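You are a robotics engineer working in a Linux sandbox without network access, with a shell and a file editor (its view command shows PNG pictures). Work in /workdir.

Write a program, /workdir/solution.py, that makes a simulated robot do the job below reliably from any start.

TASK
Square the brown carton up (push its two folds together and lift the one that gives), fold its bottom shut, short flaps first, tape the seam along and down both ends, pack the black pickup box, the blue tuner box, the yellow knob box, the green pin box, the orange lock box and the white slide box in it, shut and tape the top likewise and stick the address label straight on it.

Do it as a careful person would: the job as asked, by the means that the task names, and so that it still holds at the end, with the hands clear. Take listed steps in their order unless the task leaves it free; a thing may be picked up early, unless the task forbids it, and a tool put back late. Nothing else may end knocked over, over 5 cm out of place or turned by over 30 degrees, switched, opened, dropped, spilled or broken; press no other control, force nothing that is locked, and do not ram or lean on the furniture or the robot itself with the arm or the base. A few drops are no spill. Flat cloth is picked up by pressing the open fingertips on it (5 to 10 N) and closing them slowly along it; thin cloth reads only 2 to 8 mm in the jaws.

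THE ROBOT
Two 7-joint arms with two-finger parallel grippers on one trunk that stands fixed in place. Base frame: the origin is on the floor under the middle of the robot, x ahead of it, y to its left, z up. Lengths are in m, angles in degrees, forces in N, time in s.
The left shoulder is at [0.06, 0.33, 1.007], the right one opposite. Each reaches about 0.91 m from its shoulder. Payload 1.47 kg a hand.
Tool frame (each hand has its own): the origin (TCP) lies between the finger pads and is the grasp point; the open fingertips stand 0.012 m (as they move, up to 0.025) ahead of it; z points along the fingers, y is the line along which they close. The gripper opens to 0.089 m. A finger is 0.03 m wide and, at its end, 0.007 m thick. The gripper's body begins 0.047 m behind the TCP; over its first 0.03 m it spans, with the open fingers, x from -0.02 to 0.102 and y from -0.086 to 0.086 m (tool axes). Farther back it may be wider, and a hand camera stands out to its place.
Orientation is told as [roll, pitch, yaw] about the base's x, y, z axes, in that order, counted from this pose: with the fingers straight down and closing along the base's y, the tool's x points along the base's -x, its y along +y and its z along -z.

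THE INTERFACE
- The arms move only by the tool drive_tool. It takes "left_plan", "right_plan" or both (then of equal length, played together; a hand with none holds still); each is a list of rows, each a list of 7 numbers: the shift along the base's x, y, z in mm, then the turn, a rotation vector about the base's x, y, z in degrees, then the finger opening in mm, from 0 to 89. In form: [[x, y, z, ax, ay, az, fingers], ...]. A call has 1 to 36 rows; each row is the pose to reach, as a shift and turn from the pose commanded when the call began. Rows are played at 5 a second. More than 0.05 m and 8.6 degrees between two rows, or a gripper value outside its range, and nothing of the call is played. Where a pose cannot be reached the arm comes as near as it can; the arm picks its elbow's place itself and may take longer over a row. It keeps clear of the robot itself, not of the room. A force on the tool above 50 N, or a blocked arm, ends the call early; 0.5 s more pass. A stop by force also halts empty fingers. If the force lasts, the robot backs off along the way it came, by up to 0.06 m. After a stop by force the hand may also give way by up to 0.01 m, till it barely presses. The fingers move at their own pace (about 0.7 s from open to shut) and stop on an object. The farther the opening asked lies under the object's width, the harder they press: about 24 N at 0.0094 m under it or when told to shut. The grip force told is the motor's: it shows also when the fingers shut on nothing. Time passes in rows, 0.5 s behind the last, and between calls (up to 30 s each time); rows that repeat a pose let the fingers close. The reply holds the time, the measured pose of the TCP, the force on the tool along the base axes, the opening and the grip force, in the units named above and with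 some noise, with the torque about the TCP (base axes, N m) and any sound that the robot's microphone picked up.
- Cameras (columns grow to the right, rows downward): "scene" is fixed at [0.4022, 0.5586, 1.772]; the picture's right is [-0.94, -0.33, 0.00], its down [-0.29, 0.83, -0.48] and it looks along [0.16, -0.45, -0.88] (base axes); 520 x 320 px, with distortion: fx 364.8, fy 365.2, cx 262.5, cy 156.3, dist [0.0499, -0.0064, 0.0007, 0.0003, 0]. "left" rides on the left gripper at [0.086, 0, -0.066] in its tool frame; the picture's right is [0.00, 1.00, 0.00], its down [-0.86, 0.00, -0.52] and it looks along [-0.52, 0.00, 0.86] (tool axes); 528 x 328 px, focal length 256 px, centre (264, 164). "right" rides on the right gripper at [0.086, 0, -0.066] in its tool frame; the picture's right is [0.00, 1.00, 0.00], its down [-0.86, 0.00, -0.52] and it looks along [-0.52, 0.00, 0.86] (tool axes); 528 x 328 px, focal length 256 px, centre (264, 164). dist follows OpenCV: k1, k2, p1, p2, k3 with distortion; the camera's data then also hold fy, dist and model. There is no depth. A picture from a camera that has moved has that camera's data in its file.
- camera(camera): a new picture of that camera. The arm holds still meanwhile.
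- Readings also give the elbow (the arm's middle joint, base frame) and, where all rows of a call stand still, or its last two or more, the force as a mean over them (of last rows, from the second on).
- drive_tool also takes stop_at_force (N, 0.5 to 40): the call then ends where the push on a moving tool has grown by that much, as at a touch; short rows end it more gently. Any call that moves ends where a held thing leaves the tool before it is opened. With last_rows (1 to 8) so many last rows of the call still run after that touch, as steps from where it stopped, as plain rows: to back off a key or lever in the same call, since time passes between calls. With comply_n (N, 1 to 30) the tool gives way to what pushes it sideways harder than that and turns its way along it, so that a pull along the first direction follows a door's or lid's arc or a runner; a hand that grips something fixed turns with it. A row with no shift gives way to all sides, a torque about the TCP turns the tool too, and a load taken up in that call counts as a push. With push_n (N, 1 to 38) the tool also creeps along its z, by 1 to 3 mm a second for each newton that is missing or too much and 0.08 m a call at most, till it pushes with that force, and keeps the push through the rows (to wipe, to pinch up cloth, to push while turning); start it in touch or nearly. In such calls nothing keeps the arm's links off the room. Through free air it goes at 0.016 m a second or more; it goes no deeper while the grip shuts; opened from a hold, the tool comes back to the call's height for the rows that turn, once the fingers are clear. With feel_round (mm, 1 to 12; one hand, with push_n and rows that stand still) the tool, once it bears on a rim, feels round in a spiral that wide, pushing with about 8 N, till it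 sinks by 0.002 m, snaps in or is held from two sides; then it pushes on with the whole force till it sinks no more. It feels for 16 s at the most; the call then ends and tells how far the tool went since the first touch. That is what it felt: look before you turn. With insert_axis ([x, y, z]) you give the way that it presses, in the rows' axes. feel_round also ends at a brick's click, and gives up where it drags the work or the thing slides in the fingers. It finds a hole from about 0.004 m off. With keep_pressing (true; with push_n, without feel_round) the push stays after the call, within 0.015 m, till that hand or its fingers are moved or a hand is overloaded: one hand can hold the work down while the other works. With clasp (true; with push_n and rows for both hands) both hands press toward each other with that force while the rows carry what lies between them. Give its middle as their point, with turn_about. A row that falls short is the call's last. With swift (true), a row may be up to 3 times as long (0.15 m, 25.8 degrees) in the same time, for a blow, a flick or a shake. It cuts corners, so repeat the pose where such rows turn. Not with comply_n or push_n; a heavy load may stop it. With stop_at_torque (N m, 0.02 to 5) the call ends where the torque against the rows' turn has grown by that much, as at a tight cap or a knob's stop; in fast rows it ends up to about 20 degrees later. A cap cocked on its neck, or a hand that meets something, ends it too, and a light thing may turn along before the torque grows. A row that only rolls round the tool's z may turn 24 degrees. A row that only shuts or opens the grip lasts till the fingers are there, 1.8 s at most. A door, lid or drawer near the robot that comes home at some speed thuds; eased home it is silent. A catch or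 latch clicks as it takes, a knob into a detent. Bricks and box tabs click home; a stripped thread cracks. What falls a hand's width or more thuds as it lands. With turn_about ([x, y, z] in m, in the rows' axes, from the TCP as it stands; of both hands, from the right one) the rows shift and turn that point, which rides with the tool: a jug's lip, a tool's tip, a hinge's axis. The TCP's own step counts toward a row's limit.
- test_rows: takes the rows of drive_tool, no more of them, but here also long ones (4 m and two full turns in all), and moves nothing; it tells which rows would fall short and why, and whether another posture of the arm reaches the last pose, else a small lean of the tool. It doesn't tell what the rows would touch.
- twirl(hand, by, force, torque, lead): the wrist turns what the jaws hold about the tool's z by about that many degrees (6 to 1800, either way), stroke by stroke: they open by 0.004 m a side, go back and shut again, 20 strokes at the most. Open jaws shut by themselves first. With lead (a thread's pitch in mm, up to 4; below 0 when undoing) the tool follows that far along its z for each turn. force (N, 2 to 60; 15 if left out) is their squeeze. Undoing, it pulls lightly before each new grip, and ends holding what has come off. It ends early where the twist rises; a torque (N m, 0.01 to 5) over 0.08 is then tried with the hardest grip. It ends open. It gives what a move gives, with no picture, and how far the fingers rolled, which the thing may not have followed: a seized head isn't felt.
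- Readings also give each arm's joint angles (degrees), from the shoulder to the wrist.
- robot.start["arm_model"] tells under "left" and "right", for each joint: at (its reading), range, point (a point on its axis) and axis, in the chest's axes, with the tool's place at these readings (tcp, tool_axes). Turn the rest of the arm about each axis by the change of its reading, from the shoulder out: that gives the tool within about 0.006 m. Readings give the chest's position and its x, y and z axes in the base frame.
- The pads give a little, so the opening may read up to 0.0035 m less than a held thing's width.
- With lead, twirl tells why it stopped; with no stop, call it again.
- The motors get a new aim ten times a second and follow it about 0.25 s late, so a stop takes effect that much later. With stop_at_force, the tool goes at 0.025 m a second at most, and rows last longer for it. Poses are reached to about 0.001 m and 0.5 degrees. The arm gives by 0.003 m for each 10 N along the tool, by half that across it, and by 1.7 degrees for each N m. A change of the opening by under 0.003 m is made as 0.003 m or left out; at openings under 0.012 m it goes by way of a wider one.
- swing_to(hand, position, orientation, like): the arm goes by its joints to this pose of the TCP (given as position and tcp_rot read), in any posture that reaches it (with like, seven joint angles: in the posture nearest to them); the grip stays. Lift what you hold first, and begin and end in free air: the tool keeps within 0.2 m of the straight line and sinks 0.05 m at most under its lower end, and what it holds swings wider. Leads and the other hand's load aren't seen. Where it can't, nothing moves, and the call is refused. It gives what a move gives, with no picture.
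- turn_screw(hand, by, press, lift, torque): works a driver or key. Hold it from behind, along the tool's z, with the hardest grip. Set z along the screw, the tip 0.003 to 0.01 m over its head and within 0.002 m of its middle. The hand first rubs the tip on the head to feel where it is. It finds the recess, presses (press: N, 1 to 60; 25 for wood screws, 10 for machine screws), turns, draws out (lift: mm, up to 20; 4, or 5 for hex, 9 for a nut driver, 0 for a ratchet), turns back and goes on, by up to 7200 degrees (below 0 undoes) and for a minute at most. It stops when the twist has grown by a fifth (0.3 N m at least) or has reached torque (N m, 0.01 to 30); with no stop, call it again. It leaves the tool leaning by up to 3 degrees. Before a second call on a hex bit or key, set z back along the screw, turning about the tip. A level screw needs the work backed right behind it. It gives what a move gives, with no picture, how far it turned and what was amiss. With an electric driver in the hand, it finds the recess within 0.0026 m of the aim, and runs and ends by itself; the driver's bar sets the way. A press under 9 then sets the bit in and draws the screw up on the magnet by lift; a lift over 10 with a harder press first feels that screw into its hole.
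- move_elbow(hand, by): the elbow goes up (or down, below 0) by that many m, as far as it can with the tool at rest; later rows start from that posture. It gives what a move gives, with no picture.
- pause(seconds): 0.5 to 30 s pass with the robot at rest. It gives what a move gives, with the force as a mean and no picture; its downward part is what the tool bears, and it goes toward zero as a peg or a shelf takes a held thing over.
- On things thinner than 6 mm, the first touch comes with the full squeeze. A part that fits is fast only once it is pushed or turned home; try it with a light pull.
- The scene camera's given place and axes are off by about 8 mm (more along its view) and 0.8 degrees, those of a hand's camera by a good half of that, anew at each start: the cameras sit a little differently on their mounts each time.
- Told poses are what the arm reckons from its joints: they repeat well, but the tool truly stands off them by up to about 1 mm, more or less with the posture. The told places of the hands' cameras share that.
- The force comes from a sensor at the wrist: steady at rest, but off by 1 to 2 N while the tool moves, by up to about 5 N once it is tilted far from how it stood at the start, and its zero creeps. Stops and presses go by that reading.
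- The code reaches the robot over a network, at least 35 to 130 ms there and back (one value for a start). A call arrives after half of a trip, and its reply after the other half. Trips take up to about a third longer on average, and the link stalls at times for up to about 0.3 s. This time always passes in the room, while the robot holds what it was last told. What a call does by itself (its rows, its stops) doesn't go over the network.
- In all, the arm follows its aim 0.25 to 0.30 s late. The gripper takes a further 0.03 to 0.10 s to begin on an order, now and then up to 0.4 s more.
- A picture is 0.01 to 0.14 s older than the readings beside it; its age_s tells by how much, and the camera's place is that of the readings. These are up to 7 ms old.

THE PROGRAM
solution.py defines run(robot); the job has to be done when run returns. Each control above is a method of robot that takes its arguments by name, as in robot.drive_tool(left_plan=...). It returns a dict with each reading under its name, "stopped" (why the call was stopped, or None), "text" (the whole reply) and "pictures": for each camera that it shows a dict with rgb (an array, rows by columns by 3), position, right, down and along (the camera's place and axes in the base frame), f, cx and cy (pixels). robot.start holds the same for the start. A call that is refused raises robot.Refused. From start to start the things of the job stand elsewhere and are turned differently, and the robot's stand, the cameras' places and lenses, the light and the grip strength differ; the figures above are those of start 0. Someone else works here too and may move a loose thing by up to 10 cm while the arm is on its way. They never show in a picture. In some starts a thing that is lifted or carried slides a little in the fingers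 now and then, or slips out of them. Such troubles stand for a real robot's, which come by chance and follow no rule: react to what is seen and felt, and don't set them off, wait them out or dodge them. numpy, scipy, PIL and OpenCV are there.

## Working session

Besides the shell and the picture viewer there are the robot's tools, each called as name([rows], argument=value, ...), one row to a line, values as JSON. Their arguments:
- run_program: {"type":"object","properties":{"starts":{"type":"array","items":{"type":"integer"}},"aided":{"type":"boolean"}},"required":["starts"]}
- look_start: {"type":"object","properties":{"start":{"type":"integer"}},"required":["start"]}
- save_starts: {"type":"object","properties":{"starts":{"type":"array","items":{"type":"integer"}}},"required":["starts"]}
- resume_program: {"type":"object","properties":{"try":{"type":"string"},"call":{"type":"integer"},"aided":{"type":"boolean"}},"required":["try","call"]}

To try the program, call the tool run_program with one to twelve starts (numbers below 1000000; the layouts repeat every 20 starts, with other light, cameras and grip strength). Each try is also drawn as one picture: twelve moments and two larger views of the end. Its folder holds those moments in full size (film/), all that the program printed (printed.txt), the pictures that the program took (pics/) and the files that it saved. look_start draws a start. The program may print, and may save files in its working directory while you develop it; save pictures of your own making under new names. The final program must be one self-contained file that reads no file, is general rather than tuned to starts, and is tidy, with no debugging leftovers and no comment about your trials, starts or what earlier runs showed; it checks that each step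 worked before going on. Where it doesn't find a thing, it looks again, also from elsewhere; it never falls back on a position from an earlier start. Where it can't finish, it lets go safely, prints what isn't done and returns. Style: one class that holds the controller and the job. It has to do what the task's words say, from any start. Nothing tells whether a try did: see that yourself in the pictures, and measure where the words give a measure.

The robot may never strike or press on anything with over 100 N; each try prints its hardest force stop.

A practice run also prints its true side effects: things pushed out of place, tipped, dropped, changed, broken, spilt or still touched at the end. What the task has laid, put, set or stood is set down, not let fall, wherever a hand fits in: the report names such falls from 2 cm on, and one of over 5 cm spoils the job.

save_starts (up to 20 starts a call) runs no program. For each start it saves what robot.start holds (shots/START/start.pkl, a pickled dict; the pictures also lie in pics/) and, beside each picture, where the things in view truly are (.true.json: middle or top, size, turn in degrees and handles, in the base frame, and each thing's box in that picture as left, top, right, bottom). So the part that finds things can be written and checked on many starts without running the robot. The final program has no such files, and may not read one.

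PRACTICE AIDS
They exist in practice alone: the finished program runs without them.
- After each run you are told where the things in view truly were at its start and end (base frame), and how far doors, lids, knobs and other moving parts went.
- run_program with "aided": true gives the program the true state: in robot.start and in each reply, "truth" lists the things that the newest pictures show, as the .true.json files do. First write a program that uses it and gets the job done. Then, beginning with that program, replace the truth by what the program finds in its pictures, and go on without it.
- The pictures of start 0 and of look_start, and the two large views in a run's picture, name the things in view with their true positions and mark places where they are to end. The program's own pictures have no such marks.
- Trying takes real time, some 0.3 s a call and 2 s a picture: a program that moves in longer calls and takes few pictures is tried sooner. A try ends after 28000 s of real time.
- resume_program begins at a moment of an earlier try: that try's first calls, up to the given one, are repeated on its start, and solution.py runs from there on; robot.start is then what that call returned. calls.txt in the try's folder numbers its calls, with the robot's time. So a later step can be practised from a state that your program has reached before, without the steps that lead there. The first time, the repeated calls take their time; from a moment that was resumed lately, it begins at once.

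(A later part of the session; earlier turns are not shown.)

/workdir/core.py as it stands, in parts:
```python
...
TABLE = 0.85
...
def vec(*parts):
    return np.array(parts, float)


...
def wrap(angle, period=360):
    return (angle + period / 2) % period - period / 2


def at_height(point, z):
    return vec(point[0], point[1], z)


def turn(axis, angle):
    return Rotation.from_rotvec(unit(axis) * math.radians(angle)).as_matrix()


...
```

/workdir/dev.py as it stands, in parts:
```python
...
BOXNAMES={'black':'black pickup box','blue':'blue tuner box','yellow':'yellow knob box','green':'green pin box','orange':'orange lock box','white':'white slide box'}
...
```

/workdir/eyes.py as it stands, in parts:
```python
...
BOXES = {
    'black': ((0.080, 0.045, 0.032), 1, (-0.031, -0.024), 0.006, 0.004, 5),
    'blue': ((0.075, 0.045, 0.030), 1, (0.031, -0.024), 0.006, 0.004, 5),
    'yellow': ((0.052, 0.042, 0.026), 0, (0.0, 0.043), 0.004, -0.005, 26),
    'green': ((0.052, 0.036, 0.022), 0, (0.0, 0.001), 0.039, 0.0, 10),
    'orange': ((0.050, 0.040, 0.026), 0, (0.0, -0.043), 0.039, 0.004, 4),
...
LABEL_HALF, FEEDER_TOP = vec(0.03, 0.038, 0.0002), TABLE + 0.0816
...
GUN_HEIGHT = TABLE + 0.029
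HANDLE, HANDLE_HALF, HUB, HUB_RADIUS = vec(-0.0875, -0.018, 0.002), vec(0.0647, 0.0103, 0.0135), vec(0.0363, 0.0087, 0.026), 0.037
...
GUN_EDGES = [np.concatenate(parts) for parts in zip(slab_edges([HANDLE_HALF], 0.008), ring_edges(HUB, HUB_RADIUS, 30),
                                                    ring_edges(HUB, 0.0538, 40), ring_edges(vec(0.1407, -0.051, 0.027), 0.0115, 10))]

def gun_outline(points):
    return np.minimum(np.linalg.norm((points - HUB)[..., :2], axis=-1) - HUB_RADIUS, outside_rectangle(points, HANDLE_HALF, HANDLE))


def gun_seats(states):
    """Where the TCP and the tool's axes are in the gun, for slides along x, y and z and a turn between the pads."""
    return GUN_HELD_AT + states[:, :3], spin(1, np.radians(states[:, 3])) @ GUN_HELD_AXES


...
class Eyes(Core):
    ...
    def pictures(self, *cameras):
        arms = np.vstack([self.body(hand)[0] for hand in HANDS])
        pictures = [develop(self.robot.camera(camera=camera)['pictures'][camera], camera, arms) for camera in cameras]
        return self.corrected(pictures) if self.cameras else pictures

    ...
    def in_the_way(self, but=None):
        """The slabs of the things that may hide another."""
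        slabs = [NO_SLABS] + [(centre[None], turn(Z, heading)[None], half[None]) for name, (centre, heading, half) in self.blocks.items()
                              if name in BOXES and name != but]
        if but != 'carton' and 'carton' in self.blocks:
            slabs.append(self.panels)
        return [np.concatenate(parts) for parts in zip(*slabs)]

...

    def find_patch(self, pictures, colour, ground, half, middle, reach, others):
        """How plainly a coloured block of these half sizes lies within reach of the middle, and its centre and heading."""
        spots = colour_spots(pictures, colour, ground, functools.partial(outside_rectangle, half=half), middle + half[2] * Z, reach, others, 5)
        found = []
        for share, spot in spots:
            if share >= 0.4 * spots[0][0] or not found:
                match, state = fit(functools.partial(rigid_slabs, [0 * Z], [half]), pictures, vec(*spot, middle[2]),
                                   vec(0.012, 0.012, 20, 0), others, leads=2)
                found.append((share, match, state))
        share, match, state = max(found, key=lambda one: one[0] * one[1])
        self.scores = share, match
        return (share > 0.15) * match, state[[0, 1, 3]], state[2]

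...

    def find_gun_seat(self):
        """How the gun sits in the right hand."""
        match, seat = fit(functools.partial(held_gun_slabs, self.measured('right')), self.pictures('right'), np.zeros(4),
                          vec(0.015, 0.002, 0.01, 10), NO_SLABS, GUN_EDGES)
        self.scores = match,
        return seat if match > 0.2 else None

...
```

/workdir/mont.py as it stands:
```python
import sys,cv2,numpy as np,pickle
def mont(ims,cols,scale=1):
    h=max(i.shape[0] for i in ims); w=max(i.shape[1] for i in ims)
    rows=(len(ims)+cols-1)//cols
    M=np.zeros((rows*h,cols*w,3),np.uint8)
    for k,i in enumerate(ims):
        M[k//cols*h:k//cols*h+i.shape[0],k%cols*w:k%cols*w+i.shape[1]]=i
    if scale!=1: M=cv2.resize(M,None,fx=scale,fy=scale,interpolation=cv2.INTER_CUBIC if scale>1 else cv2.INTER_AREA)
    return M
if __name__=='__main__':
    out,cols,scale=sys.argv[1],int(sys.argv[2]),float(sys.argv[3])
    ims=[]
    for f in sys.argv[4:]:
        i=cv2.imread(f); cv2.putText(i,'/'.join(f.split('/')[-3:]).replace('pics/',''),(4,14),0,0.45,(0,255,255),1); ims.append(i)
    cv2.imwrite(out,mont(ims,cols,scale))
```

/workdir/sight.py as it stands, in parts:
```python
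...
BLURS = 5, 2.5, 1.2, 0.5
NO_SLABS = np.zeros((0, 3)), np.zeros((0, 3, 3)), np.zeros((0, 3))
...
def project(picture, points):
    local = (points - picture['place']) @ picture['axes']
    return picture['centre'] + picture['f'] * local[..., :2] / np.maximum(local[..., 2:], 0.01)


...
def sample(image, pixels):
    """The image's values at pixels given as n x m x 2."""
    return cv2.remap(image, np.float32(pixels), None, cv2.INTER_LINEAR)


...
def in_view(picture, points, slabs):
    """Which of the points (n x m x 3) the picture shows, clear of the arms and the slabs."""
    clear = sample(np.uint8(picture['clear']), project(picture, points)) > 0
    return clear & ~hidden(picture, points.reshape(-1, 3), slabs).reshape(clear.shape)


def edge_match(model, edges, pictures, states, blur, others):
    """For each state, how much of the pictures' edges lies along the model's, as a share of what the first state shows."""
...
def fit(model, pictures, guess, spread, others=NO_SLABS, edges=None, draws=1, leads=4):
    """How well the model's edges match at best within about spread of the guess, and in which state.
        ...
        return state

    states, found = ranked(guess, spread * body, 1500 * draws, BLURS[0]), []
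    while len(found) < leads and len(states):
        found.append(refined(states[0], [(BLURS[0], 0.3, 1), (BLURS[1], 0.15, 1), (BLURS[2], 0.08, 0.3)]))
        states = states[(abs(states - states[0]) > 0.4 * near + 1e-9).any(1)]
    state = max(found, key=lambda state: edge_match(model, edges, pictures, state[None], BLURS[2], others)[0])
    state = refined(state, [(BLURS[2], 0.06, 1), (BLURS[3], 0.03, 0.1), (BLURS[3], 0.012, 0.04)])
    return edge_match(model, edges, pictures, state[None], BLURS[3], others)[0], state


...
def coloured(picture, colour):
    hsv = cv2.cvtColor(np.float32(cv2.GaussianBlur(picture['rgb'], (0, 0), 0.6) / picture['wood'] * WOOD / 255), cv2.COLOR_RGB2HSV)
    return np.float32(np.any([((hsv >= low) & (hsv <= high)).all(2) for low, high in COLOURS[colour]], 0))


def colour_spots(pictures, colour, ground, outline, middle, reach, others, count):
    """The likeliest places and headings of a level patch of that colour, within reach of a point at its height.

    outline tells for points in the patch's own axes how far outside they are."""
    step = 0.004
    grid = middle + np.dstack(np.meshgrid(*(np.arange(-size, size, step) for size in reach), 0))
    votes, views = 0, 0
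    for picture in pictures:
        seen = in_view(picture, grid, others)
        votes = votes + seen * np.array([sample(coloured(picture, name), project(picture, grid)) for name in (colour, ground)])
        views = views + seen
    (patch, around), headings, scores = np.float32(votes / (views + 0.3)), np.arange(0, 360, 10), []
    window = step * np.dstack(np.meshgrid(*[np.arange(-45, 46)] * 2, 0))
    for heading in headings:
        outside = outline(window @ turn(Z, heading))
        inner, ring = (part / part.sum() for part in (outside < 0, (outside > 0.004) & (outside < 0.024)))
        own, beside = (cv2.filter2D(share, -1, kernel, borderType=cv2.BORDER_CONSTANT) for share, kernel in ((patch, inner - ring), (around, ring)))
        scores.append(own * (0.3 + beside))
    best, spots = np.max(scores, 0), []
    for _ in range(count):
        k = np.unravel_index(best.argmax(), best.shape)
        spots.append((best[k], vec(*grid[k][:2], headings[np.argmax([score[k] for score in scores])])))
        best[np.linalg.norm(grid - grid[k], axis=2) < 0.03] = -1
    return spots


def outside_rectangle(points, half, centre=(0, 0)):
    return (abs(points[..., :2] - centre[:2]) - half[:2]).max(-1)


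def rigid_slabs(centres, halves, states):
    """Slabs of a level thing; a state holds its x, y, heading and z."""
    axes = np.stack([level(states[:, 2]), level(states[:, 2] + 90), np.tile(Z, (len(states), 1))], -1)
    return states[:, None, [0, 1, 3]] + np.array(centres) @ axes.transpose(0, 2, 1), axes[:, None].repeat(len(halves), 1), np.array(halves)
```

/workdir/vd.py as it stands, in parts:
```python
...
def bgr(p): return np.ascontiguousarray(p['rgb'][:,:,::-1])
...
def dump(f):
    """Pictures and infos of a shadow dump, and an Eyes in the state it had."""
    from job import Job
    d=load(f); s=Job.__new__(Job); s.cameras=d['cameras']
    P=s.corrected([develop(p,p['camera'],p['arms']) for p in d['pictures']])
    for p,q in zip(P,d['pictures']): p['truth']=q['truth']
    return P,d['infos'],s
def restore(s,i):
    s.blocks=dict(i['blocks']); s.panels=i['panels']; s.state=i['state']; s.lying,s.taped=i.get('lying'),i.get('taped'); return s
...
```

```bash
cd /workdir; cat > t3.py <<'E'
from vd import *; from eyes import *; import functools
np.set_printoptions(linewidth=200,suppress=True)
P,I,s=dump('runs/088_start21/look001.pkl'); L=I[0]['true'][0]; half=vec(*BOXES['black'][0])/2
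for z in (2,1): print([(round(float(a),2),b.round(3)) for a,b in colour_spots(P,'black','wood',functools.partial(outside_rectangle,half=half),at_height(L+vec(-.17,.17,0),TABLE+z*half[2]),(.19,.33),NO_SLABS,6)])
grid=at_height(L+vec(-.17,.17,0),TABLE+.032)+np.dstack(np.meshgrid(np.arange(-.19,.19,.002),np.arange(-.33,.33,.002),0))
seen=np.array([in_view(p,grid,NO_SLABS) for p in P]); ims=[]
for c in ('black','wood'): ims.append(np.uint8(255*(np.array([sample(coloured(p,c),project(p,grid)) for p in P])*seen).sum(0)/(seen.sum(0)+.3))[...,None].repeat(3,2))
ims.append(np.uint8((np.array([sample(bgr(p),project(p,grid)) for p in P])*seen[...,None]).sum(0)/(seen.sum(0)+.01)[...,None]))
cv2.imwrite('v/a.png',mont([np.ascontiguousarray(i.transpose(1,0,2)) for i in ims],3))
E
python t3.py
```

```text
[(0.32, array([  0.742,  -0.081, 170.   ])), (0.29, array([ 0.738,  0.399, 10.   ])), (0.29, array([ 0.634,  0.243, 90.   ])), (0.27, array([ 0.726, -0.053, 90.   ])), (0.25, array([ 0.746,  0.035, 10.   ])), (0.25, array([  0.742,  -0.025, 170.   ]))]
[(0.42, array([  0.75 ,  -0.093, 170.   ])), (0.38, array([0.658, 0.247, 0.   ])), (0.34, array([ 0.738, -0.065, 90.   ])), (0.33, array([ 0.75 ,  0.403, 10.   ])), (0.3, array([ 0.75 ,  0.047, 10.   ])), (0.3, array([ 0.75 ,  0.083, 10.   ]))]
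```

View /workdir/v/a.png

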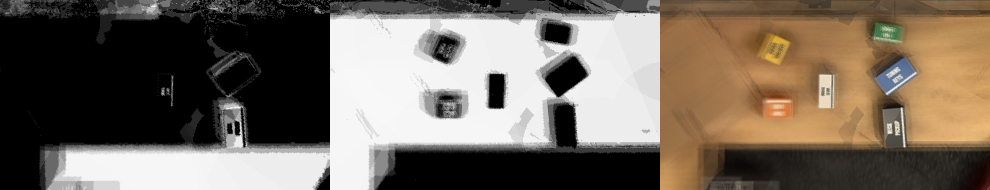

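```bash
cd /workdir; python - <<'E'
s=open('sight.py').read()
a=s.index('def colour_spots'); b=s.index('def outside_rectangle')
s=s[:a]+'''def colour_share(pictures, colour, points, others):
    """For points (n x m x 3), the share of the pictures that show them in which they have that colour."""
    seen = np.array([in_view(picture, points, others) for picture in pictures])
    votes = np.array([sample(coloured(picture, colour), project(picture, points)) for picture in pictures])
    return np.float32((seen * votes).sum(0) / (seen.sum(0) + 0.3))


def colour_spots(pictures, colour, ground, half, middle, reach, others):
    """The likeliest places of a level patch of that colour and those half sizes, within reach of a point at its height."""
    step = 0.004
    grid = middle + np.dstack(np.meshgrid(*(np.arange(-size, size, step) for size in reach), 0))
    patch, around = (colour_share(pictures, name, grid, others) for name in (colour, ground))
    too_large = cv2.morphologyEx(cv2.medianBlur(patch, 5), cv2.MORPH_OPEN, np.ones((25, 25)))
    window, best, spots = step * np.dstack(np.meshgrid(*[np.arange(-20, 21)] * 2, 0)), 0, []
    for heading in range(0, 180, 15):
        outside = (abs(window @ turn(Z, heading)) - half)[..., :2].max(2)
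        inner, ring = (part / part.sum() for part in (outside < 0, (outside > 0.004) & (outside < 0.024)))
        own, beside = (cv2.filter2D(share, -1, kernel, borderType=cv2.BORDER_CONSTANT)
                       for share, kernel in ((patch - too_large, inner - ring), (around + too_large, ring)))
        best = np.maximum(best, own * (0.3 + beside))
    while len(spots) < 4 and best.max() > max(0.1, 0.5 * spots[0][0] if spots else 0):
        k = np.unravel_index(best.argmax(), best.shape)
        spots.append((best[k], grid[k]))
        best[np.linalg.norm(grid - grid[k], axis=2) < 1.5 * half.max()] = 0
    return spots


'''+s[s.index('def rigid_slabs'):]
s=s.replace("    return edge_match(model, edges, pictures, state[None], BLURS[3], others)[0], state","    return edge_match(model, edges, pictures, state[None], BLURS[2], others)[0], state")
open('sight.py','w').write(s)
s=open('eyes.py').read()
a=s.index('def gun_outline'); b=s.index('def gun_seats')
s=s[:a]+s[b:]
a=s.index('    def find_patch'); b=s.index('    def find_gun_seat')
s=s[:a]+'''    def find_block(self, pictures, colour, ground, half, middle, reach, others):
        """Centre and heading of a coloured block of these half sizes, within reach of a point at its height."""
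        found = [(0, 0, None)]
        for share, spot in colour_spots(pictures, colour, ground, half, middle + 0.4 * half[2] * Z, reach, others):
            found.append((share, *fit(functools.partial(rigid_slabs, [0 * Z], [half]), pictures, vec(*spot[:2], 0, middle[2]),
                                      vec(0.014, 0.014, 90, 0), others, draws=3, leads=5)))
        share, match, state = max(found, key=lambda one: math.sqrt(one[0]) * one[1])
        self.scores = share, match
        return (state[[0, 1, 3]], wrap(state[2], 180)) if match > 0.33 else None

    def find_label(self, pictures, middle, reach):
        return self.find_block(pictures, 'white', 'black', LABEL_HALF, at_height(middle, FEEDER_TOP), reach, NO_SLABS)

    def find_box(self, name, pictures, middle, reach):
        half = vec(*BOXES[name][0]) / 2
        found = self.find_block(pictures, name, 'wood', half, at_height(middle, TABLE + half[2]), reach, self.in_the_way(name))
        return found and (*found, half)

    def box_is_at(self, name, pictures, block, slack):
        """Whether the pictures show the box within slack of there."""
        centre, heading, half = block
        others = self.in_the_way(name)
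        top = centre + (half * np.dstack(np.meshgrid(*[np.linspace(-0.9, 0.9, 12)] * 2, 1))) @ turn(Z, heading).T
        share = colour_share(pictures, name, top, others).mean()
        match, state = fit(functools.partial(rigid_slabs, [0 * Z], [half]), pictures, vec(*centre[:2], heading, centre[2]),
                           vec(2 * slack, 2 * slack, 20, 0), others, leads=2)
        self.scores = share, match, 1000 * math.dist(state[:2], centre[:2]), state[2] - heading
        return share > 0.1 and match > 0.25 and math.dist(state[:2], centre[:2]) < slack and abs(state[2] - heading) < 1500 * slack

    def find_gun(self, pictures, middle, reach):
        """Centre and heading of the tape gun, sought by its red hub."""
        others, found = self.in_the_way(), [(0, None)]
        for _, spot in colour_spots(pictures, 'red', 'wood', vec(0.033, 0.033, 0), at_height(middle, GUN_HEIGHT + HUB[2]), reach, others):
            found.append(fit(functools.partial(rigid_slabs, [HANDLE - HUB], [HANDLE_HALF]), pictures, vec(*spot[:2], 0, spot[2]),
                             vec(0.008, 0.008, 180, 0), others, GUN_EDGES, draws=4, leads=8))
        match, state = max(found, key=lambda one: one[0])
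        self.scores = match,
        return (state[[0, 1, 3]] - turn(Z, state[2]) @ HUB, wrap(state[2])) if match > 0.45 else None

    def refind_gun(self):
        """Centre and heading of the tape gun below the right hand, if it still lies about where it was."""
        (x, y, z), heading = self.gun
        match, state = fit(functools.partial(rigid_slabs, [HANDLE], [HANDLE_HALF]), self.pictures('right'), vec(x, y, heading, z),
                           vec(0.008, 0.008, 4, 0), NO_SLABS, GUN_EDGES, leads=2)
        self.scores = match,
        return (state[[0, 1, 3]], state[2]) if match > 0.45 else None

'''+s[b:]
open('eyes.py','w').write(s)
E
cat > t2.py <<'E'
from vd import *; from eyes import *; import functools,time
from multiprocessing import Pool
np.set_printoptions(linewidth=200,suppress=True)
from dev import BOXNAMES
def one(f):
    P,I,s=dump(f); out=[]; T={}
    for p in P: T.update(p['truth'])
    restore(s,I[-1]); t0=time.time()
    if f.endswith('001.pkl'):
        L=I[0]['true'][0]
        for name in BOXES:
            s.blocks={}; t=T[BOXNAMES[name]]; r=s.find_box(name,P,L+vec(-.17,.17,0),(.19,.33)); out.append(f"{name[:3]} {s.scores[0]:.2f} {s.scores[1]:.2f} "+('NONE' if r is None else f"{1000*math.dist(r[0],t['centre']):.0f} {wrap(r[1]-t['yaw'],180):.0f}"))
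        r=s.find_label(P,*I[0]['args']); out.append(f"lab {s.scores[0]:.2f} {s.scores[1]:.2f} {1000*math.dist(r[0],L):.0f}")
    for i in I:
        if i['kind']=='gun' and i['true']: r=s.find_gun(P,*i['args']); out.append(f"gun {s.scores[0]:.2f} "+('NONE' if r is None else f"{1000*math.dist(r[0],i['true'][0]):.0f} {r[1]-i['true'][1]:.1f}"))
    return f[9:16]+f[-7:-4]+' '+'|'.join(out)+f' {time.time()-t0:.0f}s'
with Pool(2) as p: print('\n'.join(p.map(one,sorted(glob.glob('runs/088*/look001.pkl')+glob.glob('runs/088*/look00[78].pkl')))))
E
python t2.py
```

```text
start21001 bla 0.54 0.61 2 1|blu 0.79 0.68 1 -0|yel 0.83 0.63 1 -0|gre 0.77 0.57 1 -1|ora 0.63 0.57 1 -0|whi 0.97 0.63 1 1|lab 0.95 0.77 2|gun 0.81 2 -0.2 15s
start22001 bla 0.67 0.54 1 3|blu 0.85 0.69 2 -0|yel 0.79 0.58 2 0|gre 0.62 0.58 2 -0|ora 0.40 0.60 2 0|whi 1.00 0.60 1 -0|lab 0.95 0.80 1|gun 0.83 2 -0.0 13s
start22007 gun 0.75 2 -0.3 1s
start24001 bla 0.72 0.50 2 3|blu 0.61 0.68 1 -0|yel 0.99 0.62 0 0|gre 0.76 0.59 0 -1|ora 0.62 0.52 1 0|whi 1.03 0.65 1 1|lab 1.06 0.82 1|gun 0.85 2 0.3 13s
start25001 bla 0.63 0.59 1 1|blu 0.73 0.60 1 1|yel 0.70 0.36 10 -86|gre 0.62 0.53 2 -0|ora 0.63 0.47 2 0|whi 1.08 0.57 2 0|lab 0.95 0.69 2|gun 0.79 4 0.1 16s
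start26001 bla 0.60 0.56 1 0|blu 0.73 0.64 1 0|yel 0.82 0.55 2 -0|gre 0.56 0.53 1 0|ora 0.61 0.54 2 -1|whi 1.08 0.59 1 -0|lab 0.96 0.75 2|gun 0.77 3 0.1 15s
start27001 bla 0.80 0.59 2 1|blu 0.82 0.68 1 0|yel 0.69 0.62 1 -0|gre 0.67 0.54 2 -0|ora 0.56 0.47 2 -1|whi 0.77 0.61 3 1|lab 1.01 0.82 1|gun 0.80 0 -0.6 15s
start27007 gun 0.82 1 -0.5 1s
start27008 gun 0.91 1 -0.6 0s
start28001 bla 0.73 0.55 1 -0|blu 0.73 0.64 2 0|yel 0.77 0.60 1 1|gre 0.80 0.56 1 0|ora 0.51 0.58 2 0|whi 0.78 0.51 1 -0|lab 0.93 0.79 1|gun 0.84 1 0.7 16s
start28007 gun 0.80 2 0.4 1s
start28008 gun 0.80 1 1.0 0s
start29001 bla 0.76 0.56 1 -1|blu 0.75 0.66 2 0|yel 0.94 0.58 2 -1|gre 0.52 0.56 1 0|ora 0.60 0.59 2 0|whi 0.75 0.55 3 -1|lab 0.89 0.79 2|gun 0.79 3 0.5 16s
start29007  0s
start29008 gun 0.88 2 0.4 0s
```

```bash
cd /workdir; python - <<'E'
s=open('eyes.py').read()
s=s.replace("""            found.append((share, *fit(functools.partial(rigid_slabs, [0 * Z], [half]), pictures, vec(*spot[:2], 0, middle[2]),
                                      vec(0.014, 0.014, 90, 0), others, draws=3, leads=5)))
""","""            found += [(share, *fit(functools.partial(rigid_slabs, [0 * Z], [half]), pictures, vec(*spot[:2], heading, middle[2]),
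                                   vec(0.014, 0.014, 35, 0), others, leads=2)) for heading in (0, 60, 120)]
""")
open('eyes.py','w').write(s)
E
grep -h 'carton \[' runs/088*/log.txt | grep ' d3 ' | cut -c1-150; tail -12 runs/088_start24/calls.txt | cut -c1-200; ls runs/088_start24/film; python mont.py v/a.png 3 .7 $(ls runs/088_start24/film/* | tail -6)
```

```text
#94 t=144  d3 carton [0.45 1.  ] [ 555 -164  -90   36    2    0    1    1] err [0 2 0 1 2 0 1 1] 
#93 t=150  d3 carton [0.43 1.  ] [ 437 -273  -70   35    1   -2   -2    0] err [ 2 -1  0  0  1 -2 -2  0] 
#95 t=149  d3 carton [0.43 1.  ] [ 399 -245  -88   36    2    1    2   -2] err [ 0  0  0  1  2  1  0 -2] 
#95 t=148  d3 carton [0.45 1.  ] [ 576 -184  -90   36    1   -1    0    0] err [-1  1  0  0  1 -1  0  0] 
#95 t=145  d3 carton [0.44 1.  ] [ 616 -218  -90   36    2    2   -5   -1] err [-1 -1  0  1  2  2 -5 -1] 
92 149.8 s camera
93 149.9 s camera
94 152.9 s swing_to
95 154.2 s swing_to
96 155.7 s swing_to
97 157.7 s swing_to
98 159.9 s swing_to
99 161.2 s swing_to
100 163.3 s swing_to
101 165.5 s drive_tool
102 166.9 s drive_tool
103 168.9 s drive_tool
00_0s.png
01_12s.png
02_29s.png
03_41s.png
04_52s.png
05_64s.png
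06_97s.png
07_105s.png
08_117s.png
09_135s.png
10_160s.png
11_169s.png
```

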